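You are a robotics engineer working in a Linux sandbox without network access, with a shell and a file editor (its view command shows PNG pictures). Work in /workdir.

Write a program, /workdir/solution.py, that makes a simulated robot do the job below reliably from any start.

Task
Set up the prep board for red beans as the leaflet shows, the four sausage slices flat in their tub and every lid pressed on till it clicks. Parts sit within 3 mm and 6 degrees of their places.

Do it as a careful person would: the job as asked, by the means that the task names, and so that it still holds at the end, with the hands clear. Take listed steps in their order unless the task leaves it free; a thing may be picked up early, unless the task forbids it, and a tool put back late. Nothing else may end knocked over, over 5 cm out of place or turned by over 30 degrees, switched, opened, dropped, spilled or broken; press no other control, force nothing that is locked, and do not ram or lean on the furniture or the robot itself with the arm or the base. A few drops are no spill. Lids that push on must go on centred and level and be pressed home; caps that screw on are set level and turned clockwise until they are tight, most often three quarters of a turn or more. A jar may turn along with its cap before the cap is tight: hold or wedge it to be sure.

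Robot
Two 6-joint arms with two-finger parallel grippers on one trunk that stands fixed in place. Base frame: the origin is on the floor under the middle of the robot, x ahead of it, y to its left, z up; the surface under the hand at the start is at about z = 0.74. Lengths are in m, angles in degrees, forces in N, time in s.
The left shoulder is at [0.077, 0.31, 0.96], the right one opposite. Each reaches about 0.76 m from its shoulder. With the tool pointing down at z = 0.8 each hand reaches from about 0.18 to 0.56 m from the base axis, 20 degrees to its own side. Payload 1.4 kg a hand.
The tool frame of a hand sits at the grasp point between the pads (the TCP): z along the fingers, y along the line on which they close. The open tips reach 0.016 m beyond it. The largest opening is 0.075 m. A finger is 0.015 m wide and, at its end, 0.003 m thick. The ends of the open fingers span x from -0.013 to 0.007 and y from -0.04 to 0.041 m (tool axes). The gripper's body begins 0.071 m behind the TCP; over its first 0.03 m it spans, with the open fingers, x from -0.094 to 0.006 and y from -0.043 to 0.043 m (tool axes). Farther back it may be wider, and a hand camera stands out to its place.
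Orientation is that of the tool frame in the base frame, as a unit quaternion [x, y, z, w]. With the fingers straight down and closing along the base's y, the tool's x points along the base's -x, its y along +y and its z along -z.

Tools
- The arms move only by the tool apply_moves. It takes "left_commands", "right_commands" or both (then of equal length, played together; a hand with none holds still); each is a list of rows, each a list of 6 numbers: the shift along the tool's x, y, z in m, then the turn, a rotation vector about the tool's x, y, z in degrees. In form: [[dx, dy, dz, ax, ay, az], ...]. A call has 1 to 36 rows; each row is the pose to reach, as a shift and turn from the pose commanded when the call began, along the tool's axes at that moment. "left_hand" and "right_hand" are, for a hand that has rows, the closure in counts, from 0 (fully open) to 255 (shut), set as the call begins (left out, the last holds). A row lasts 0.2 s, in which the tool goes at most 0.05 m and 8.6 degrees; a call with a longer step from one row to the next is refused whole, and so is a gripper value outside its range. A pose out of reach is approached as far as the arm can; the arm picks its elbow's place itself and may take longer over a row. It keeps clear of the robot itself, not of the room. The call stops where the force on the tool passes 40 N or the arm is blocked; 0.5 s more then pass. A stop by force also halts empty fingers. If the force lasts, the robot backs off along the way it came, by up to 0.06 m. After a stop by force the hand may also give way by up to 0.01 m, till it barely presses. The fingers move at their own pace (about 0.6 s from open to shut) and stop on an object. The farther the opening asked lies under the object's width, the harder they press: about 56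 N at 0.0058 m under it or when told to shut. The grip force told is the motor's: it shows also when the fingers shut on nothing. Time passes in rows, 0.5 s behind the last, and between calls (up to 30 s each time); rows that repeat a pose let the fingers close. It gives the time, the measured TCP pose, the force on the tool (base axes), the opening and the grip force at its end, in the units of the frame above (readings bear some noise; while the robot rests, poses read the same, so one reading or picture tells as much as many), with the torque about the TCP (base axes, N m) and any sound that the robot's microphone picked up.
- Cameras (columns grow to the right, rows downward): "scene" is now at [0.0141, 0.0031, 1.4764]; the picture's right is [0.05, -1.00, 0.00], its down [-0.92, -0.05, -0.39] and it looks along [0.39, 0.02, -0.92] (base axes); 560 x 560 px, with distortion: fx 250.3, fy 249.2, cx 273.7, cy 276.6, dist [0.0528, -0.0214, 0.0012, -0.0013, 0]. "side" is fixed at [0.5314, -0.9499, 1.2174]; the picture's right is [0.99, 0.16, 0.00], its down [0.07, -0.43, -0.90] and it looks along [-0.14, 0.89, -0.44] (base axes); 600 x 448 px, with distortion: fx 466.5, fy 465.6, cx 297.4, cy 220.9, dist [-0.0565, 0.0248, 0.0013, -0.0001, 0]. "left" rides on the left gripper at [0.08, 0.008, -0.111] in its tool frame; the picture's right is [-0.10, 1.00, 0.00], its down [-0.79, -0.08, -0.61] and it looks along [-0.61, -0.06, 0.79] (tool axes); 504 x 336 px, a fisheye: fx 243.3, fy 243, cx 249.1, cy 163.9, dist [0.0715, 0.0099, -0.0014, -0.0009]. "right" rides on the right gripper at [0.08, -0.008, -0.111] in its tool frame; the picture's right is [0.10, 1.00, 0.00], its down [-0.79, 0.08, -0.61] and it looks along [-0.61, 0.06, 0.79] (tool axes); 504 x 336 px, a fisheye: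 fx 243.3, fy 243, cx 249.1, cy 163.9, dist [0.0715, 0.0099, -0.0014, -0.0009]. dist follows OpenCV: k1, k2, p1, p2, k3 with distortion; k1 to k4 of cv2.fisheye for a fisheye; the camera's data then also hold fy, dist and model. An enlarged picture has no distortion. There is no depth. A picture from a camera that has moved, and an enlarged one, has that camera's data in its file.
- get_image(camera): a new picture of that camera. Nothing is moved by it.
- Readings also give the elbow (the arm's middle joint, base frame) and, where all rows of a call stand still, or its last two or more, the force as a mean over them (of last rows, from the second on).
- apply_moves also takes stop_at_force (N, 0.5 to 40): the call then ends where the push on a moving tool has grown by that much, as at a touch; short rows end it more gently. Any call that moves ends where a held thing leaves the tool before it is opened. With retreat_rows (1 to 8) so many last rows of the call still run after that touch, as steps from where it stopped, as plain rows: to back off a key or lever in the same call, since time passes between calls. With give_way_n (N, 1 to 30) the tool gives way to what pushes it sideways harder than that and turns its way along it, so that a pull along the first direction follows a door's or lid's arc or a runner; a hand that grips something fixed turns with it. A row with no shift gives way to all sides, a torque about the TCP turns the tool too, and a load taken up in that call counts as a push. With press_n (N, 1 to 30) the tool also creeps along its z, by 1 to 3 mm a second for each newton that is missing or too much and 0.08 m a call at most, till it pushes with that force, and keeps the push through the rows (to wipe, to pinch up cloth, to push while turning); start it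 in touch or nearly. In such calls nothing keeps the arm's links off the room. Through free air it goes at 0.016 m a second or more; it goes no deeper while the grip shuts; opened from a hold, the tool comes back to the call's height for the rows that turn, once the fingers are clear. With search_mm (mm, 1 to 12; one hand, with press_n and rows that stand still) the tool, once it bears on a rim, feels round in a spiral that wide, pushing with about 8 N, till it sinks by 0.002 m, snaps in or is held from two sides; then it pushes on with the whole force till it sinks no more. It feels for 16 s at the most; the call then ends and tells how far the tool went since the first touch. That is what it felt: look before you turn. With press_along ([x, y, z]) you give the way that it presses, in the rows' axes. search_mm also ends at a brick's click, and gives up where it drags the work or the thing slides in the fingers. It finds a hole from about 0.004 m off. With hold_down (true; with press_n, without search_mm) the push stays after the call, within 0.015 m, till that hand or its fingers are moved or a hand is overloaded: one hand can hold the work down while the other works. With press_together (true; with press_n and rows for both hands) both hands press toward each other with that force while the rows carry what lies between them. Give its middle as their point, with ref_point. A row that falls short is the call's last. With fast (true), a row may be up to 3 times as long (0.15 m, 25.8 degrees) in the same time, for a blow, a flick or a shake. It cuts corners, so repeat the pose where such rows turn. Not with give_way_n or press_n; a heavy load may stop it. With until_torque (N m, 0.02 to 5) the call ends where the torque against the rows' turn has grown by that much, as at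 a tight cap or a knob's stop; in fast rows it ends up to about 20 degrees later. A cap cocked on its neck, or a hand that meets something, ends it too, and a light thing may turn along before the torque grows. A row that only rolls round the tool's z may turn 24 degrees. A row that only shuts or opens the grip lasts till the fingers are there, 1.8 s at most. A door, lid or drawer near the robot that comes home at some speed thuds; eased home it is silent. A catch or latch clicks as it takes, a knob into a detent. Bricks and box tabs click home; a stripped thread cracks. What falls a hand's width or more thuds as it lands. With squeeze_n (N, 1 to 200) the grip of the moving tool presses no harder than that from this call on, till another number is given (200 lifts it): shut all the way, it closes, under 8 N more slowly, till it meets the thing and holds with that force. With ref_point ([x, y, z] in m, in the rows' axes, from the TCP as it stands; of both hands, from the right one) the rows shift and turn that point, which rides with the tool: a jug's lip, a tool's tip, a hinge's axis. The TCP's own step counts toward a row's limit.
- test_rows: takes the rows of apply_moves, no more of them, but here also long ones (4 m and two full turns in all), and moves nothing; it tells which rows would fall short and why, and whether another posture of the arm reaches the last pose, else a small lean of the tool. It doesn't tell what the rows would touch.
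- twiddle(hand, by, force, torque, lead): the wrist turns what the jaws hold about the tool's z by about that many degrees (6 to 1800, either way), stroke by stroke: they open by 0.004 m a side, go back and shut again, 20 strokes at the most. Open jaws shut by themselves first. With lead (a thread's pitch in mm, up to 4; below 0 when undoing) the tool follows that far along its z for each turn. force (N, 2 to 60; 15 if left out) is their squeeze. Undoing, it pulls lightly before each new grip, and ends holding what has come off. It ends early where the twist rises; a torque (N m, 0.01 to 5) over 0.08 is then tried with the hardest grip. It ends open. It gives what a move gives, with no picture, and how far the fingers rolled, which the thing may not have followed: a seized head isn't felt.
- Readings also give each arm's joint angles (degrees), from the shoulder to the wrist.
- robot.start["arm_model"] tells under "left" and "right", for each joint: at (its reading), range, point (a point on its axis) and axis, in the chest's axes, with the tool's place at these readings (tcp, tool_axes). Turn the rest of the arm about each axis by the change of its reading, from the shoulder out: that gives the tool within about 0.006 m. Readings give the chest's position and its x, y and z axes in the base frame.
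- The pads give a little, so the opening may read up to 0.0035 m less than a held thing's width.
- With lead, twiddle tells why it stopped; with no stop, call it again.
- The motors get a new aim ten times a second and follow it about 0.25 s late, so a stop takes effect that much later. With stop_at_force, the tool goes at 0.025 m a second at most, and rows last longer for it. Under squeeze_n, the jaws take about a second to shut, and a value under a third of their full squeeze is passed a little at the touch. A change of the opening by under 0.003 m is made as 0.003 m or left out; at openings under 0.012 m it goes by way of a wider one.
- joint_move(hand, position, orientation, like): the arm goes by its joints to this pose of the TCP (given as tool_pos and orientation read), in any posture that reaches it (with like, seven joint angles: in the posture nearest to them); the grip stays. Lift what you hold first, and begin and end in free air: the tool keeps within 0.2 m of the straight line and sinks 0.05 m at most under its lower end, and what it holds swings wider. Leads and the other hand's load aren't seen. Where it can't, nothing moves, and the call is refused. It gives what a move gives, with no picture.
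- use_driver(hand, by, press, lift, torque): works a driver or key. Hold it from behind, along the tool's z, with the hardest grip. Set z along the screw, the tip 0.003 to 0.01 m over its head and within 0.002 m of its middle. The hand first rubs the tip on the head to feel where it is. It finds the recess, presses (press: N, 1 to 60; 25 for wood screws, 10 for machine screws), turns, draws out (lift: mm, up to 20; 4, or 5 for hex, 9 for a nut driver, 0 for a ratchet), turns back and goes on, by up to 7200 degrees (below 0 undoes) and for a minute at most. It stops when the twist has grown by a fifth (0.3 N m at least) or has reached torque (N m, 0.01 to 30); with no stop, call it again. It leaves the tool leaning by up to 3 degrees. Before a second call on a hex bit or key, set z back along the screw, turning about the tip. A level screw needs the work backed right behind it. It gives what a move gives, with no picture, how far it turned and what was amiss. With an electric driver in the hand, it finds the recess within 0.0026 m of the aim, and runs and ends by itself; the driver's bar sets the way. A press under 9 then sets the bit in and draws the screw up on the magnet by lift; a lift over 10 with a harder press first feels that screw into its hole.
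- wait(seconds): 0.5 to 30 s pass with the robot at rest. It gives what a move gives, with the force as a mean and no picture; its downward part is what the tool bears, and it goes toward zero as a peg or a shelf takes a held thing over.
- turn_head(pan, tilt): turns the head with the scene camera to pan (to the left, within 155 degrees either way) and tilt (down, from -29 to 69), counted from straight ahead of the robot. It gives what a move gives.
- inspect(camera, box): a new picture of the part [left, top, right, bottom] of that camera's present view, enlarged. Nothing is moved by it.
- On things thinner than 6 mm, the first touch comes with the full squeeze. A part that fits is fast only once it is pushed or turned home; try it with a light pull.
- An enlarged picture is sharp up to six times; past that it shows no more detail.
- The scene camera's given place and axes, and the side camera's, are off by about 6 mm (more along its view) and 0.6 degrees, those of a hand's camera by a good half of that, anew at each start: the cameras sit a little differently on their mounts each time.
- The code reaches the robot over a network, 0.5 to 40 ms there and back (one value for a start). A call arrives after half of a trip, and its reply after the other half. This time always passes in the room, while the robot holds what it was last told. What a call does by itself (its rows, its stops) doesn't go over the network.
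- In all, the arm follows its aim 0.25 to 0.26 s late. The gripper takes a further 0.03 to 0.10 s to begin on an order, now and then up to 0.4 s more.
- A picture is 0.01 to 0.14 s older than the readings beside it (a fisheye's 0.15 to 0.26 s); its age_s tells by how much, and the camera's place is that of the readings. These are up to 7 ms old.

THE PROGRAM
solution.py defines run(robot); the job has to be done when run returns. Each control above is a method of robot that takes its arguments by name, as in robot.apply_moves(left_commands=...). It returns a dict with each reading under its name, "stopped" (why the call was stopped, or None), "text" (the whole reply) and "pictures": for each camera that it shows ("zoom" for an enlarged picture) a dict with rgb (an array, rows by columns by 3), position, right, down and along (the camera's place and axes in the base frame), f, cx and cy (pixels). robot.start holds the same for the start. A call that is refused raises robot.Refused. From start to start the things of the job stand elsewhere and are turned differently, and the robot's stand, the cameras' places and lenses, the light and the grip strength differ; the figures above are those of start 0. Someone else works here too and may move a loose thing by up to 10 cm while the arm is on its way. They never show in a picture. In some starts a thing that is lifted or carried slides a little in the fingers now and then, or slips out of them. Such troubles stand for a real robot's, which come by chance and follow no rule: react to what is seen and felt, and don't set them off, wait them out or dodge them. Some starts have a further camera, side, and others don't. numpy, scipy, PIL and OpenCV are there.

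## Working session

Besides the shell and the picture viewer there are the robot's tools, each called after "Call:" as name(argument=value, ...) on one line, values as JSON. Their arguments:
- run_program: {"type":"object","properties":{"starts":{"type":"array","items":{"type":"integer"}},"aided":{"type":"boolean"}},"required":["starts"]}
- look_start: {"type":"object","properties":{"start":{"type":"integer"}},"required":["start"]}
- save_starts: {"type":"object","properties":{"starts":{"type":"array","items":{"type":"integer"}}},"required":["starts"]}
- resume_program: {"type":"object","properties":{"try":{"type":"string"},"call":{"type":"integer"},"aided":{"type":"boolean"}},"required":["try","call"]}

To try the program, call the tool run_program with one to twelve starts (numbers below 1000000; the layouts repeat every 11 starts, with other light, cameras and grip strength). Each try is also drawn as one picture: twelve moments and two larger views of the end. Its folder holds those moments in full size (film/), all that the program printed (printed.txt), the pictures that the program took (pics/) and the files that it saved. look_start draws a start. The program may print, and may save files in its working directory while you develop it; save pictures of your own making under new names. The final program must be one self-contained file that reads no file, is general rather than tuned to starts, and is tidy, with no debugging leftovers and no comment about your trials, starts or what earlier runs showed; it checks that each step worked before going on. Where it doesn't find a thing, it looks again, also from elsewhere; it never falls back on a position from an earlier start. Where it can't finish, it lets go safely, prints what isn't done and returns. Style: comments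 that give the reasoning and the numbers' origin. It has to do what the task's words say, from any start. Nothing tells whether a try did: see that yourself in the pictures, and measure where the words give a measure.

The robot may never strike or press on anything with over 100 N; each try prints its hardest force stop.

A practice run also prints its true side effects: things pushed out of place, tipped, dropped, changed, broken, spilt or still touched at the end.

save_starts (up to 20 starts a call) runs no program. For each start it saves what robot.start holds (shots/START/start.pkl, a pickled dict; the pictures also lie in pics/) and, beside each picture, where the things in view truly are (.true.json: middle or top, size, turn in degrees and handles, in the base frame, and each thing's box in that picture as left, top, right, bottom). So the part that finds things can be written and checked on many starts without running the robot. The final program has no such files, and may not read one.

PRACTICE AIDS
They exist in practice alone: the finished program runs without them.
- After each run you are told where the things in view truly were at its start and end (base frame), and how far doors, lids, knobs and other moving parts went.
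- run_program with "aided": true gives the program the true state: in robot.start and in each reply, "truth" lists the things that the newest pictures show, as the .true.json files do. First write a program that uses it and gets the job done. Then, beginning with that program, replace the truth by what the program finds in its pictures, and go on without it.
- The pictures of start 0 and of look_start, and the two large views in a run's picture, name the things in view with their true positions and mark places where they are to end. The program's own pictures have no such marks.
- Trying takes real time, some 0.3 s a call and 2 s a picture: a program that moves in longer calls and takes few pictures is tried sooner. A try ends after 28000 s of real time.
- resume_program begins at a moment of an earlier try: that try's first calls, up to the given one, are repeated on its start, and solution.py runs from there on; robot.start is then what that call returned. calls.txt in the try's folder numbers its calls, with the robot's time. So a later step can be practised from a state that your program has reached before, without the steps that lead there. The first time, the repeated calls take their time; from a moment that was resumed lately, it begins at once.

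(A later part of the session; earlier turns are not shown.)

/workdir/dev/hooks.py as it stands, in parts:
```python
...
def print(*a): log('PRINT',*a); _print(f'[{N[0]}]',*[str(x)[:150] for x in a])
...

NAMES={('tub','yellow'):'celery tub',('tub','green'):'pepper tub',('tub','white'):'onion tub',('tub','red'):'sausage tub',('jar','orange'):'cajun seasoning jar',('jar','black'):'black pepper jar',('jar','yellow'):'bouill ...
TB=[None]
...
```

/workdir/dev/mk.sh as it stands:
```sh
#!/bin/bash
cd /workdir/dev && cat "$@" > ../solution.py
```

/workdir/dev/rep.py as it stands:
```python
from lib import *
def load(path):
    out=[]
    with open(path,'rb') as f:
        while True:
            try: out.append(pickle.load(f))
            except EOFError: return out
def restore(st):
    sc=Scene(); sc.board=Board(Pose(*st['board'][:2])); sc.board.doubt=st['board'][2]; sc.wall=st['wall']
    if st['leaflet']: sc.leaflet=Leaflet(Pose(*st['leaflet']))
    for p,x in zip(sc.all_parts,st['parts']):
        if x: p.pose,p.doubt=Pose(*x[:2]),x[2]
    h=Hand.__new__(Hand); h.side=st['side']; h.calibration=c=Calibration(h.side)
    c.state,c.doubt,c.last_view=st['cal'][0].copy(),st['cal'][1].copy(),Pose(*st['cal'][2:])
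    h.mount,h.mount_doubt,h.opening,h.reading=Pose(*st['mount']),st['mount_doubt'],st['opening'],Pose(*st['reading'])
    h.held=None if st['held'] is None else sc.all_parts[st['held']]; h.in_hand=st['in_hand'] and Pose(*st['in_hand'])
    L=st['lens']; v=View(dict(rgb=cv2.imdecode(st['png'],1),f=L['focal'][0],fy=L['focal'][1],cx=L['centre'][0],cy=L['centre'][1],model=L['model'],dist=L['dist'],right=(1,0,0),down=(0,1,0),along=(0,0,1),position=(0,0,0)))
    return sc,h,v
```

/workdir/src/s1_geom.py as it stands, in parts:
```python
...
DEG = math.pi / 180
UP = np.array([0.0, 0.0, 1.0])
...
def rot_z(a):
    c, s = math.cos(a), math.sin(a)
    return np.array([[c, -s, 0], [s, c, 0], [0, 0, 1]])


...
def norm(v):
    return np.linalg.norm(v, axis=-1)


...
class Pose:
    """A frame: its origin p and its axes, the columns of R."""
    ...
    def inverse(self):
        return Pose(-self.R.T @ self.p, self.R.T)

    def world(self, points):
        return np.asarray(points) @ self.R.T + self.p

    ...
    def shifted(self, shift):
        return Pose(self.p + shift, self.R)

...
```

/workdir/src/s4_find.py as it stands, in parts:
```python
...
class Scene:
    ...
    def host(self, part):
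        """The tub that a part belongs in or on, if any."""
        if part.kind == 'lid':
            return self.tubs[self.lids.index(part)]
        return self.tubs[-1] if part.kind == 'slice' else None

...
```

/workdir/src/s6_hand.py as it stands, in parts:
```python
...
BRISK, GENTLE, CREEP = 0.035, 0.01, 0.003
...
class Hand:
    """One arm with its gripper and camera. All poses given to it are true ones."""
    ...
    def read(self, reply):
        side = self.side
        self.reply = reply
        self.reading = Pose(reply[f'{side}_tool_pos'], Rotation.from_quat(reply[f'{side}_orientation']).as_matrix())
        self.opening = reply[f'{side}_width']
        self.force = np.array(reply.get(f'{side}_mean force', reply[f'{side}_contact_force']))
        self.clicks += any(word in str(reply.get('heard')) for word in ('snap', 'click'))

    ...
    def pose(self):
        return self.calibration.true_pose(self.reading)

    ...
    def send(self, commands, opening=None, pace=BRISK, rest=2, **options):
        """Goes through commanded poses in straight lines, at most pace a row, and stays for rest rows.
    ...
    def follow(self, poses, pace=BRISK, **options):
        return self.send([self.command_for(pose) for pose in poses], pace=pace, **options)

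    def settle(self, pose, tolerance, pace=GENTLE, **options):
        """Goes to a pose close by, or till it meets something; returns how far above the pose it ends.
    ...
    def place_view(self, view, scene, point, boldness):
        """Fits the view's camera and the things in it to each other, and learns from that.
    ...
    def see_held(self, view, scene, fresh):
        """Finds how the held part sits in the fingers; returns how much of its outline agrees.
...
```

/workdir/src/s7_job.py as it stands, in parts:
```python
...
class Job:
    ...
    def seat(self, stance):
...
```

View /workdir/pics/m1.png

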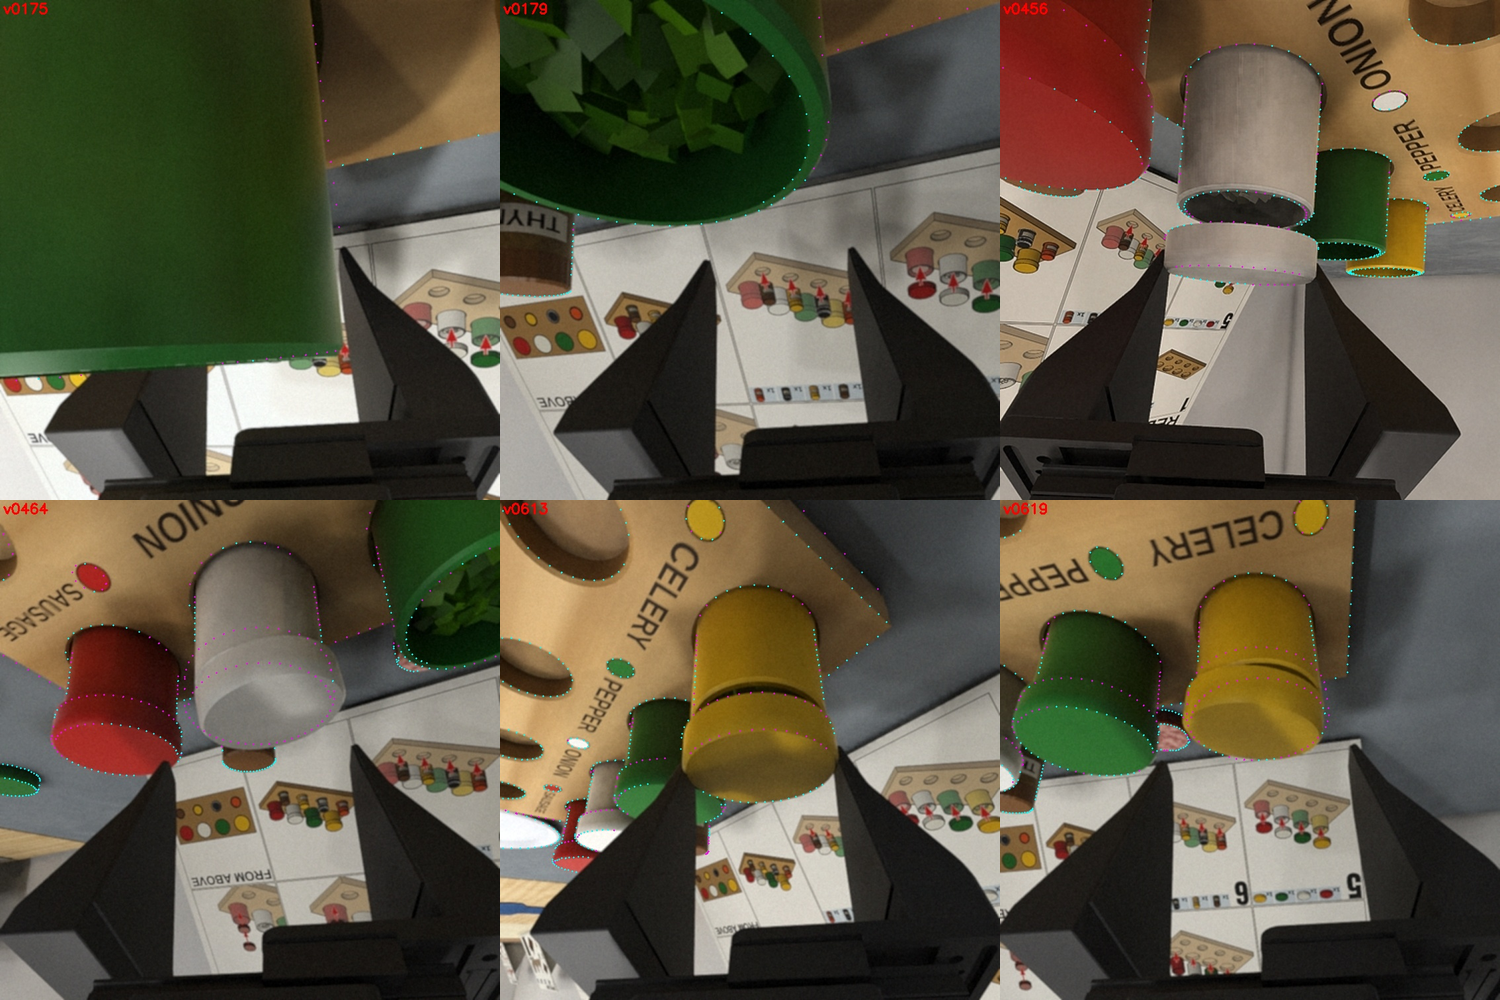

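```bash
cd /workdir/runs/018_start20; grep -E "DRAW|PUT_ON|lower .* lid|SUSPECT|FORGET" log.txt | cut -c1-150; awk -F'[][]' '($2>=350 && $2<=383) || ($2>=666 && $2<=680)' log.txt | grep -v "in hand tub" | cut -c1-175 | sed "s/{'pace': //; s/op=None //"
```

```text
[131] FORGET yellow jar [0.6603 0.2314 0.74  ] False
[131] FORGET white lid [ 0.6046 -0.6375  0.74  ] False
[148] DRAW_IN sausage slice [ 0.7471 -0.4242  0.74  ] right [-0.0443  0.008   0.    ]
[161] DRAW_IN sausage slice [ 0.7425 -0.423   0.74  ] right [-0.0394  0.0071  0.    ]
[173] DRAW_IN sausage slice [ 0.7423 -0.4225  0.74  ] right [-0.0394  0.0071  0.    ]
[253] PUT_ON right tilt 34 bite 2 rel 30 at [ 0.5588 -0.0169  0.8016] r=0.574 cost 1.4
[262]   lower yellow lid left 0.2
[283] PUT_ON right tilt 24 bite 1 rel 30 at [ 0.5531 -0.0985  0.802 ] r=0.533 cost 1.0
[291]   lower green lid left -0.6
[314] PUT_ON right tilt 42 bite 2 rel 40 at [ 0.5488 -0.1788  0.8019] r=0.504 cost 2.1
[321]   lower white lid left -0.2
[332] DRAW_IN red lid [ 0.7697 -0.5091  0.74  ] right [-0.0815  0.024   0.    ]
[356] PUT_ON right tilt 46 bite 2 rel 30 at [ 0.5455 -0.2594  0.8013] r=0.487 cost 2.6
[363]   lower red lid left 2.5
[389] FORGET yellow jar [0.6514 0.2129 0.74  ] False
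[350]   r send n=1 t=610.8 0.01} z=0.7721 err=[-1.3, -0.0, -3.0, -0.2, 0.6, -0.1] F=[2.9, -0.7, -0.2] w=0.075 g=0.0 
[351]   r send n=1 t=611.9 0.01} z=0.7773 err=[2.3, -0.5, 2.2, -0.4, -0.1, -0.0] F=[-2.4, 1.3, 0.4] w=0.075 g=0.0 
[352]   r send n=1 t=613.0 0.01} z=0.7722 err=[-1.1, 0.1, -2.9, -0.1, 0.4, -0.1] F=[2.8, -0.6, -0.3] w=0.075 g=0.0 
[353]   r send n=1 t=614.1 0.01} z=0.7748 err=[0.6, -0.2, -0.3, -0.3, 0.1, -0.0] F=[-2.0, 0.6, -0.4] w=0.075 g=0.1 
[354]   r send n=1 t=615.6 0.005, 'stop_at_force': 8} z=0.7606 err=[0.2, 0.1, 0.4, -0.2, 0.3, -0.1] F=[-0.2, 0.2, -0.1] w=0.075 g=0.1 
[355]   r send n=0 t=618.7 {'rest': 7, 'squeeze_n': 15} op=0 z=0.7626 err=[2.7, -0.1, 2.4, -0.4, -0.4, 0.1] F=[1.9, -0.5, 0.5] w=0.0589 g=9.8 
[356]   r send n=0 t=619.6  z=0.7626 err=[2.6, -0.1, 2.4, -0.4, -0.4, 0.1] F=[3.1, -0.7, 0.7] w=0.0589 g=9.7 
[356] PUT_ON right tilt 46 bite 2 rel 30 at [ 0.5455 -0.2594  0.8013] r=0.487 cost 2.6
[357]   r send n=5 t=621.4 0.035, 'rest': 0} z=0.8468 err=[-0.8, 1.1, -7.8, 0.2, 0.7, 0.1] F=[0.0, 0.0, -1.0] w=0.0589 g=10.0 
[358]   r send n=9 t=624.7 0.035, 'rest': 5} z=0.8517 err=[-1.0, -0.4, -2.9, 0.0, 0.5, -0.4] F=[1.5, -0.1, -0.5] w=0.0589 g=10.1 
[359]   view (0.84, 626) corr [-2.0, -1.8, -1.4, -0.0, -0.5, 0.0] {}
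[359]    target sausage slice | est-true [2.1, 0.8, -4.1] tilt 0
[359]   held red lid 0.73  change [-0.2, -0.3, 0.1, 0.0, 0.4, -0.0] lean 0.3 foot [ 0.543  -0.2617  0.8288] | est-true [-5.6, -82.9, 28.8] tilt 0
[360]   r send n=1 t=626.5 0.01, 'rest': 3} z=0.8393 err=[-0.0, -0.5, 0.2, -0.2, 0.1, -0.1] F=[-0.1, 0.1, 0.7] w=0.0589 g=9.4 
[361]   view (0.8, 315) corr [0.1, -0.6, 0.4, -0.0, -0.0, -0.1] {}
[361]    target sausage slice | est-true [2.6, 1.3, -4.1] tilt 0
[361]   held red lid 0.5  change [-0.1, 0.2, -0.1, 0.1, 0.2, -0.1] lean 0.4 foot [ 0.545  -0.2601  0.8174] | est-true [-3.3, -80.8, 17.4] tilt 0
[362]   r send n=1 t=628.4 0.003} z=0.8340 err=[0.1, -0.1, 1.3, -0.5, 0.1, -0.1] F=[0.1, -0.0, 0.8] w=0.0589 g=10.1 
[363]   r send n=1 t=630.1 0.003, 'stop_at_force': 6} z=0.8256 err=[3.4, 0.4, 3.9, 0.1, -1.0, 0.1] F=[-1.6, -0.1, 4.4] w=0.0589 g=9.9 
[363]   lower red lid left 2.5
[364]   r send n=0 t=631.6 {'rest': 4} op=0.06899999999999999 z=0.8233 err=[2.1, 0.6, 1.6, 0.1, -0.5, 0.1] F=[-1.2, 0.0, 1.0] w=0.069 g=0.0 
[364] PRESS_HOME red lid
[365]   r send n=5 t=633.3 0.035, 'rest': 0} z=0.8464 err=[0.3, 0.1, -1.7, -0.0, -0.0, -0.0] F=[-0.1, -0.1, -1.3] w=0.069 g=0.2 
[366]   r send n=7 t=636.2 0.035, 'rest': 5} op=0.075 z=0.8505 err=[0.8, 0.2, 1.1, 0.0, -0.2, 0.6] F=[-0.4, -0.4, 0.4] w=0.075 g=0.0 
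[367]   view (0.64, 188) corr [0.8, -0.0, -0.2, 0.0, 0.1, 0.0] {'red lid': 0.29}
[367]    target red lid | est-true [-4.0, -80.2, 0.9] tilt 0
[367]    target sausage slice | est-true [0.9, -0.1, -4.1] tilt 0
[368]   r send n=1 t=638.2 0.035, 'rest': 5} z=0.8682 err=[1.0, 0.0, -1.9, -0.0, 0.1, -0.0] F=[0.1, -0.1, -0.5] w=0.075 g=0.0 
[369]   view (0.64, 194) corr [0.1, 0.0, -0.7, -0.0, 0.1, 0.0] {'red lid': 0.29}
[369]    target red lid | est-true [-4.3, -80.1, 0.9] tilt 0
[369]    target sausage slice | est-true [0.7, 0.0, -4.1] tilt 0
[370]   r send n=1 t=640.2 0.035, 'rest': 5} z=0.8858 err=[1.3, -0.1, -1.5, 0.0, -0.1, -0.1] F=[1.7, 0.4, -0.0] w=0.075 g=0.0 
[371]   view (0.59, 178) corr [0.5, 0.4, -0.2, 0.1, 0.1, -0.0] {'red tub': 0.09, 'red lid': 0.35}
[371]    target red lid | est-true [-4.3, -80.1, 0.9] tilt 0
[371]    target sausage slice | est-true [0.7, 0.0, -4.1] tilt 0
[372]   r send n=0 t=643.6 {'rest': 4, 'squeeze_n': 40} op=0 z=0.8862 err=[0.8, -0.6, -0.7, 0.0, -0.0, -0.1] F=[0.1, 0.1, -0.2] w=0.0 g=28.0 
[373]   r send n=1 t=645.5 0.01} z=0.8407 err=[0.2, 0.2, 1.6, 0.2, 0.1, 0.2] F=[0.1, -0.0, 0.6] w=0.0 g=28.4 
[374]   r send n=1 t=647.0 0.005, 'rest': 3} z=0.8359 err=[3.0, 0.6, 5.9, 0.1, -0.8, 0.1] F=[-1.8, -0.0, 6.8] w=0.0 g=28.4 
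[375]   r send n=1 t=648.5 0.005, 'rest': 3} z=0.8348 err=[9.3, 0.6, 9.4, 0.3, -2.4, 0.1] F=[-1.9, -0.1, 12.0] w=0.0 g=28.4 
[376]   r send n=1 t=650.0 0.005, 'rest': 3} z=0.8339 err=[15.8, 1.7, 13.0, 0.3, -3.8, 0.2] F=[-0.4, -0.1, 16.4] w=0.0 g=28.2 
[377]   r send n=1 t=651.6 0.005, 'rest': 3} z=0.8329 err=[19.9, 2.0, 15.9, 0.4, -5.0, 0.2] F=[-0.8, -0.2, 20.6] w=0.0 g=28.3 
[378]   r send n=1 t=653.1 0.005, 'rest': 3} z=0.8311 err=[23.1, 2.5, 17.9, 0.6, -5.7, 0.1] F=[-0.3, -0.4, 23.0] w=0.0 g=28.2 
[379]   r send n=1 t=654.6 0.005, 'rest': 3} z=0.8293 err=[26.5, 3.2, 19.7, 0.6, -7.0, 0.2] F=[0.8, -0.3, 26.8] w=0.0 g=28.5 
[380]   r send n=1 t=655.9 0.005, 'rest': 3} z=0.8267 err=[28.3, 3.4, 20.5, 0.7, -7.0, 0.1] F=[1.0, 0.3, 27.3] w=0.0 g=27.6 
[381]   r send n=1 t=657.2 0.005, 'rest': 3} z=0.8246 err=[30.2, 3.6, 21.7, 0.7, -7.6, 0.1] F=[0.4, 0.4, 30.0] w=0.0 g=28.2 
[382]   r send n=1 t=658.5 0.005, 'rest': 3} z=0.8238 err=[32.7, 2.2, 23.4, 0.6, -8.1, -0.0] F=[0.6, 0.2, 34.6] w=0.0 g=28.5 
[383]   r send n=10 t=661.5  z=0.8367 err=[-0.7, -0.1, 2.6, -0.1, 0.2, 0.2] F=[-1.0, 0.3, 3.8] w=0.0 g=27.7 
[383] PRINT Trouble: the red lid has not clicked.
[666]   r send n=0 t=1119.3 {'rest': 7, 'squeeze_n': 15} op=0 z=0.7912 err=[1.3, 0.5, -1.3, 0.0, -0.1, -0.1] F=[0.0, -0.1, 0.0] w=0.0354 g=12.8 
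[667]   r send n=0 t=1120.3  z=0.7912 err=[1.3, 0.5, -1.3, 0.0, -0.1, -0.1] F=[-0.1, 0.2, 0.2] w=0.0354 g=12.5 
[667] SEAT right tilt 10 bite 1 rel -10 at [ 0.4638 -0.254   0.748 ] r=0.406 cost 0.5
[668]    TRUE in hand thyme jar [6.6, -3.7, 22.4] tilt 0
[668] PRINT Trouble: the right hand stopped in row 6 (right hand): the held thing left the tool.
[669]    TRUE new place thyme jar [0.314, 0.022, 0.768] tilt 0 nearest old [0.31, 0.022, 0.768]
[669]   r send n=0 t=1123.4  z=0.8812 err=[0.2, 0.5, 0.3, 0.1, -0.1, 0.2] F=[-0.2, -0.3, -0.1] w=0.0022 g=0.1 
[670]   r send n=17 t=1128.4 0.035, 'rest': 5} z=1.3091 err=[0.7, 0.3, -0.9, -0.3, 0.3, 0.4] F=[-0.2, -0.4, 0.2] w=0.0 g=0.0 
[674] SURVEY 17 missing []
[674] TAKE brown jar right tilt 10 bite 1 rel 10 at [0.3092 0.0213 0.74  ] r=0.407 cost 0.1
[675]   r send n=17 t=1135.5 0.035, 'rest': 5} op=0.05399999999999999 z=0.8499 err=[-0.6, 1.0, 0.9, 0.3, 0.0, -0.3] F=[-1.1, -1.3, 0.0] w=0.0543 g=0.1 
[676]   view (0.8, 317) corr [-0.5, 0.5, 0.4, -0.1, -0.1, 0.0] {'green tub': 0.4, 'brown jar': 0.72}
[676]    target brown jar | est-true [-0.6, 1.5, -0.0] tilt 0
[677]   r send n=1 t=1137.4 0.01, 'rest': 3} z=0.8259 err=[-0.9, -0.2, 1.4, -0.0, 0.2, -0.0] F=[0.1, -0.1, 0.7] w=0.0543 g=0.0 
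[678]   view (0.84, 102) corr [0.4, -1.3, -0.1, -0.0, -0.0, -0.1] {'brown jar': 0.78}
[678]    target brown jar | est-true [-1.1, 1.4, -0.0] tilt 0
[679]   r send n=1 t=1138.8 0.01} z=0.8191 err=[0.4, 0.1, 1.6, 0.0, 0.1, -0.2] F=[-0.7, -0.5, 0.3] w=0.0543 g=0.0 
[680]   r send n=1 t=1140.7 0.005, 'stop_at_force': 8} z=0.7947 err=[0.3, -0.0, 2.2, -0.0, 0.2, -0.1] F=[-0.1, 0.1, 0.7] w=0.0543 g=0.1 
```

```bash
cd /workdir/dev; cat > x6.py <<'EOF'
np.set_printoptions(precision=1,suppress=True,linewidth=200)
LOG=open('log.txt','w')
def log(*a): print(*a,file=LOG,flush=True)
class S: pass
def state(h):
    T=h.reply['truth']; tub=[t for t in T if t['name']=='celery tub'][0]; c=np.array(tub['centre'])
    lid=min((t for t in T if t['name']=='tub lid'),key=lambda t:norm(np.array(t['centre'])-c))
    return (np.array(lid['centre'])-c-(0,0,.029))*1e3,lid['tilt'],tub['tilt'],c
def rep(h,tag):
    d,a,b,c=state(h); log(tag,'lid-tub',d,'tilt',a,b,'tub',np.round(c*1e3),'F',h.force,'z',round(h.reading.p[2]*1e3,1),h.reply.get('heard') or '',(h.reply['stopped'] or '')[:120])
def run(robot):
    h=Hand(robot,'left'); h.send([])
    P=h.reading; rep(h,'start'); d=state(h)[0]
    Z=P.shifted(-d/1e3)   # lid at home
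    def goto(off):
        h.send([h.command.shifted(UP*.012)],pace=GENTLE)
        for k in range(2):
            h.settle(Z.shifted(np.r_[off,12.5]/1e3),.0006,CREEP)
            e=state(h)[0]-np.r_[off,12.5]; Z.p[:]=h.reading.p-state(h)[0]/1e3
            if norm(e[:2])<.8: break
        rep(h,f'--- above {off}')
    for off in ((0,0),(1,0),(0,1),(0,2),(2,0),(3,0),(0,3),(-3,0),(2,-3),(-4,2),(5,0),(0,0)):
        goto(np.array(off,float))
        h.follow([Z.shifted(np.r_[off,1.5]/1e3)],CREEP,stop_at_force=6); rep(h,'down')
        if state(h)[0][2]>3.5 or state(h)[1]>3:
            down=list(h.command.R.T@-UP)
            r=robot.apply_moves(left_commands=[[0]*6]*4,press_n=8,search_mm=6,press_along=down); h.read(r); h.command=h.reading
            rep(h,'search'); log('    ',r['time'],[l for l in r['text'].split('\n') if l.split(':')[0].strip() not in r][:3],[ (k,r[k]) for k in r if 'search' in k or 'press' in k])
        if h.clicks: break
EOF
./mk.sh ../src/s[1-6]*.py x6.py
```

```text
(no output)
```

Call:
resume_program(try="018_start12", call=614, aided=true)

```text
start 12: the program ran to its end; ended at 1272 s after 138 calls; force stops 0; side effects: pb board is still touched; pb celery lid is still touched; picture: runs/019_start12/film.png
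truly, at the start (base frame, m): prep board middle [0.567, 0.129, 0.751], turned -90.0 degrees; celery tub middle [0.424, 0.383, 0.77], turned 139.0 degrees; pepper tub middle [0.387, 0.503, 0.77], turned 14.0 degrees; onion tub middle [0.686, 0.367, 0.77], turned -16.0 degrees; sausage tub middle [0.373, 0.243, 0.77], turned 48.0 degrees; cajun seasoning jar middle [0.47, 0.537, 0.768], turned 66.0 degrees; black pepper jar middle [0.503, 0.392, 0.768], turned 152.0 degrees; bouillon jar middle [0.5, 0.46, 0.768], turned -15.0 degrees; thyme jar middle [0.688, 0.041, 0.768], turned -123.0 degrees; thick sausage slice middle [0.337, 0.139, 0.746], turned 9.0 degrees; thick sausage slice middle [0.694, 0.161, 0.746], turned 26.0 degrees; thick sausage slice middle [0.356, -0.111, 0.746], turned 59.0 degrees; thick sausage slice middle [0.429, -0.405, 0.746], turned 142.0 degrees; tub lid middle [0.675, -0.1, 0.747], turned 106.0 degrees; tub lid middle [0.684, -0.248, 0.747], turned -145.0 degrees; tub lid middle [0.791, -0.363, 0.747], turned 68.0 degrees
truly, at the end (base frame, m): prep board middle [0.567, 0.129, 0.751], turned -90.0 degrees; celery tub middle [0.61, 0.25, 0.778], turned 165.0 degrees; pepper tub middle [0.609, 0.168, 0.778], turned -51.0 degrees; onion tub middle [0.61, 0.089, 0.778], turned -84.0 degrees; sausage tub middle [0.61, 0.009, 0.778], turned 16.0 degrees; cajun seasoning jar middle [0.47, 0.537, 0.768], turned 66.0 degrees; black pepper jar middle [0.503, 0.392, 0.768], turned 152.0 degrees; bouillon jar middle [0.5, 0.46, 0.768], turned -15.0 degrees; thyme jar middle [0.688, 0.041, 0.768], turned -123.0 degrees; thick sausage slice middle [0.611, 0.011, 0.758], turned -2.0 degrees; thick sausage slice middle [0.694, 0.161, 0.746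], turned 26.0 degrees; thick sausage slice middle [0.61, 0.01, 0.783], turned 75.0 degrees; thick sausage slice middle [0.613, 0.011, 0.771], turned -153.0 degrees; tub lid middle [0.611, 0.247, 0.812], turned 146.0 degrees; tub lid middle [0.609, 0.168, 0.807], turned -108.0 degrees; tub lid middle [0.61, 0.089, 0.807], turned 116.0 degrees
```

```bash
cd /workdir/runs/019_start12; cut -c1-230 log.txt
```

```text
start lid-tub [ 3. -3. 10.] tilt 1 0 tub [609. 250. 778.] F [1.7 0.  0.1] z 826.8  
--- above [0. 0.] lid-tub [ 0.  0. 13.] tilt 1 0 tub [609. 250. 778.] F [-1.1 -0.2 -0.4] z 829.9  
down lid-tub [0. 0. 6.] tilt 1 0 tub [609. 250. 778.] F [-0.3 -0.2  0.7] z 821.8  
search lid-tub [-1.  0.  1.] tilt 2 0 tub [609. 250. 778.] F [-0.6 -0.6  8.1] z 810.2  
     1026.2 [] []
--- above [1. 0.] lid-tub [ 2.  1. 13.] tilt 1 0 tub [609. 248. 778.] F [-2.7  0.1 -0.2] z 823.9  
down lid-tub [0. 0. 1.] tilt 1 0 tub [609. 249. 778.] F [1.9 0.  2.9] z 812.6  
--- above [0. 1.] lid-tub [ 1. -1. 14.] tilt 0 0 tub [610. 249. 778.] F [-2.5  0.2 -0.1] z 824.9  
down lid-tub [0. 0. 2.] tilt 0 0 tub [610. 249. 778.] F [-2.2  0.1  0.3] z 813.2  
--- above [0. 2.] lid-tub [ 2.  3. 14.] tilt 0 0 tub [610. 249. 778.] F [-1.6  0.1 -0.2] z 824.8  
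down lid-tub [0. 0. 7.] tilt 2 0 tub [610. 250. 778.] F [-0.7 -0.8 -0.6] z 818.8  stopped in row 5 (left hand): the force on the tool changed by as much as was asked; the commanded pose now lies on the 
search lid-tub [0. 0. 1.] tilt 2 0 tub [611. 249. 778.] F [-1.6 -0.2  8.2] z 805.9  
     1082.2 [] []
--- above [2. 0.] lid-tub [ 2.  0. 11.] tilt 2 0 tub [610. 250. 778.] F [-0.3  0.1 -0.8] z 817.7  
down lid-tub [1. 0. 4.] tilt 1 0 tub [610. 250. 778.] F [ 0.2 -0.2  0.2] z 810.5  
search lid-tub [1. 0. 1.] tilt 0 0 tub [610. 249. 778.] F [-2.5  0.2  7.8] z 799.1  stopped in row 4 (left hand): it sank and bears again, or is held from two sides; the commanded pose is now the measured
     1106.1 [] []
--- above [3. 0.] lid-tub [ 4.  0. 13.] tilt 1 0 tub [610. 250. 778.] F [ 0.4 -0.   0.4] z 811.0  
down lid-tub [ 4. -1.  7.] tilt 5 0 tub [610. 250. 778.] F [-2.4 -0.1  3.6] z 803.4  stopped in row 6 (left hand): the force on the tool changed by as much as was asked; the commanded pose now lies on the 
search lid-tub [1. 0. 1.] tilt 0 0 tub [610. 249. 778.] F [-1.8 -0.1  8.2] z 795.9  stopped in row 4 (left hand): it sank and bears again, or is held from two sides; the commanded pose is now the measured
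     1135.3 [] []
--- above [0. 3.] lid-tub [-1.  4. 12.] tilt 3 0 tub [610. 250. 778.] F [ 0.9 -0.   0.4] z 806.5  
down lid-tub [0. 2. 7.] tilt 1 0 tub [610. 249. 778.] F [-1.7  0.7 -0.2] z 802.1  stopped in row 5 (left hand): the force on the tool changed by as much as was asked; the commanded pose now lies on the 
search lid-tub [ 1. -1.  1.] tilt 0 0 tub [610. 250. 778.] F [-1.6 -0.5  7.9] z 790.6  stopped in row 4 (left hand): it sank and bears again, or is held from two sides; the commanded pose is now the measured
     1161.3 [] []
--- above [-3.  0.] lid-tub [-2.  0. 12.] tilt 3 0 tub [608. 249. 778.] F [-2.6  0.5 -0.4] z 801.6  
down lid-tub [ 0. -1.  2.] tilt 2 0 tub [608. 249. 778.] F [-1.8  0.7  1.3] z 791.1  
--- above [ 2. -3.] lid-tub [ 1. -4. 10.] tilt 2 0 tub [608. 249. 778.] F [ 0.   0.2 -0.2] z 800.3  
down lid-tub [ 3. -5.  7.] tilt 5 0 tub [608. 249. 778.] F [-0.3 -0.   2.2] z 795.4  
search lid-tub [ 3. -5.  5.] tilt 13 0 tub [610. 249. 778.] F [-1.9  0.2  6.1] z 784.2  stopped in row 4 (left hand): it sank and bears again, or is held from two sides; the commanded pose is now the measured
     1191.0 [] []
--- above [-4.  2.] lid-tub [-4.  2. 15.] tilt 14 0 tub [608. 249. 778.] F [-2.8  0.2 -0.3] z 794.3  
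down lid-tub [-6.  4.  5.] tilt 12 0 tub [609. 249. 778.] F [-1.6  0.2  3.4] z 784.8  
search lid-tub [-7.  5.  4.] tilt 14 0 tub [610. 248. 778.] F [-1.1  0.2  8. ] z 778.9  stopped in row 4 (left hand): it sank and bears again, or is held from two sides; the commanded pose is now the measured
     1210.3 [] []
--- above [5. 0.] lid-tub [ 6. -2. 12.] tilt 7 1 tub [610. 250. 779.] F [-3.8 -0.6  0.3] z 786.6  
down lid-tub [ 6. -4.  7.] tilt 8 0 tub [610. 250. 778.] F [-0.3 -0.7  1.2] z 780.1  stopped in row 5 (left hand): the force on the tool changed by as much as was asked; the commanded pose now lies on the 
search lid-tub [ 6. -4.  6.] tilt 14 0 tub [610. 249. 778.] F [-1.7 -0.7  8.6] z 775.3  
     1242.3 [] []
--- above [0. 0.] lid-tub [ 1.  0. 12.] tilt 17 3 tub [608. 250. 779.] F [-1.  -0.4 -0.3] z 784.0  
down lid-tub [ 2. -1.  8.] tilt 16 1 tub [608. 250. 778.] F [-0.2 -0.7  1.2] z 778.1  
search lid-tub [ 1. -3.  5.] tilt 9 0 tub [610. 250. 778.] F [-1.3 -0.2  8.7] z 775.3  
     1272.3 [] []
```

```bash
cd /workdir/dev; cat >> rep.py <<'EOF'
RN={v:k for k,v in NAMES.items()}
def true_mid(st,sc,part,TB):
    M=sc.board.pose@TB.inverse()
    c=[(M.world(t['centre']),t) for t in st['truth'] if t['name']==RN.get((part.kind,part.colour),'tub lid')]
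    c=min(c,key=lambda a:norm(a[0]-part.middle)) if c else None
    return c if c and norm(c[0]-part.middle)<.02 else None
def boards(V):
    TB=None
    for st in V:
        b=[t for t in st['truth'] if t['name']=='prep board']
        if b: TB=Pose(np.array(b[0]['centre'])+[0,0,.011],rot_z(b[0]['yaw']*DEG))
        yield st,TB
EOF
cat > a24.py <<'EOF'
from rep import *
np.set_printoptions(precision=1,sign=' ',floatmode='fixed')
for run in sys.argv[1:]:
    for st,TB in boards(load(f'../runs/{run}/views.pkl')):
        if st['held'] is None: continue
        sc,h,v=restore(st); p=h.held
        if p.kind!='lid' or norm(st['point']-sc.host(p).top)>.04: continue
        tub=sc.host(p); t0=tub.top
        f=h.place_view(v,sc,st['point'],5); s=h.see_held(v,sc,bool(v.model))
        a,b=true_mid(st,sc,p,TB),true_mid(st,sc,tub,TB)
        if not b: continue
        tool=h.pose; R=rot_z(math.atan2(-tool.R[0,1],tool.R[1,1])); tt=b[0]+UP*.03
        print(run[4:],st['n'],p.colour[:3],'tilt',round(180-tool.lean/DEG),f'sup {s:.2f} {f and f.support[tub]:.2f}','tubtop before',(t0-tt)@R*1e3,'after',(tub.top-tt)@R*1e3,'seat',(sc.board.seat(tub)+UP*.06-tt)@R*1e3,'lid',a and (p.middle-a[0])@R*1e3)
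EOF
python3 a24.py 015_start3 015_start7 018_start12 018_start20
```

```text
Traceback (most recent call last):
  File "/workdir/dev/a24.py", line 9, in <module>
    f=h.place_view(v,sc,st['point'],5); s=h.see_held(v,sc,bool(v.model))
                                          ~~~~~~~~~~^^^^^^^^^^^^^^^^^^^^
  File "/workdir/src/s6_hand.py", line 218, in see_held
    earlier, self.suspected = self.suspected, None
                              ^^^^^^^^^^^^^^
AttributeError: 'Hand' object has no attribute 'suspected'
```

```bash
cd /workdir; wc -l src/*.py dev/*.py; ls runs | tail -20
```

```text
    98 src/s1_geom.py
   468 src/s2_vision.py
   189 src/s3_arm.py
   310 src/s4_find.py
   382 src/s5_plan.py
   229 src/s6_hand.py
   338 src/s7_job.py
    42 dev/a1.py
    17 dev/a10.py
    38 dev/a11.py
    10 dev/a12.py
     8 dev/a13.py
    27 dev/a14.py
    21 dev/a15.py
    21 dev/a16.py
    12 dev/a17.py
    10 dev/a18.py
    18 dev/a19.py
    26 dev/a2.py
    11 dev/a20.py
     9 dev/a21.py
    12 dev/a22.py
     7 dev/a23.py
    13 dev/a24.py
    17 dev/a3.py
    36 dev/a4.py
    15 dev/a5.py
    22 dev/a6.py
     7 dev/a7.py
    19 dev/a8.py
    30 dev/a9.py
    72 dev/base0.py
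    22 dev/e1.py
    27 dev/e2.py
    24 dev/e3.py
    14 dev/e4.py
   103 dev/hooks.py
    24 dev/lib.py
     9 dev/mont.py
    30 dev/rep.py
    38 dev/x0.py
    25 dev/x1.py
    32 dev/x2.py
    20 dev/x3.py
    20 dev/x4.py
    15 dev/x5.py
    29 dev/x6.py
  2966 total
006_start6
006_start7
006_start8
006_start9
007_start2
008_start2
009_start7
010_start7
011_start7
012_start7
013_start7
014_start7
015_start3
015_start7
016_start3
017_start12
017_start20
018_start12
018_start20
019_start12
```

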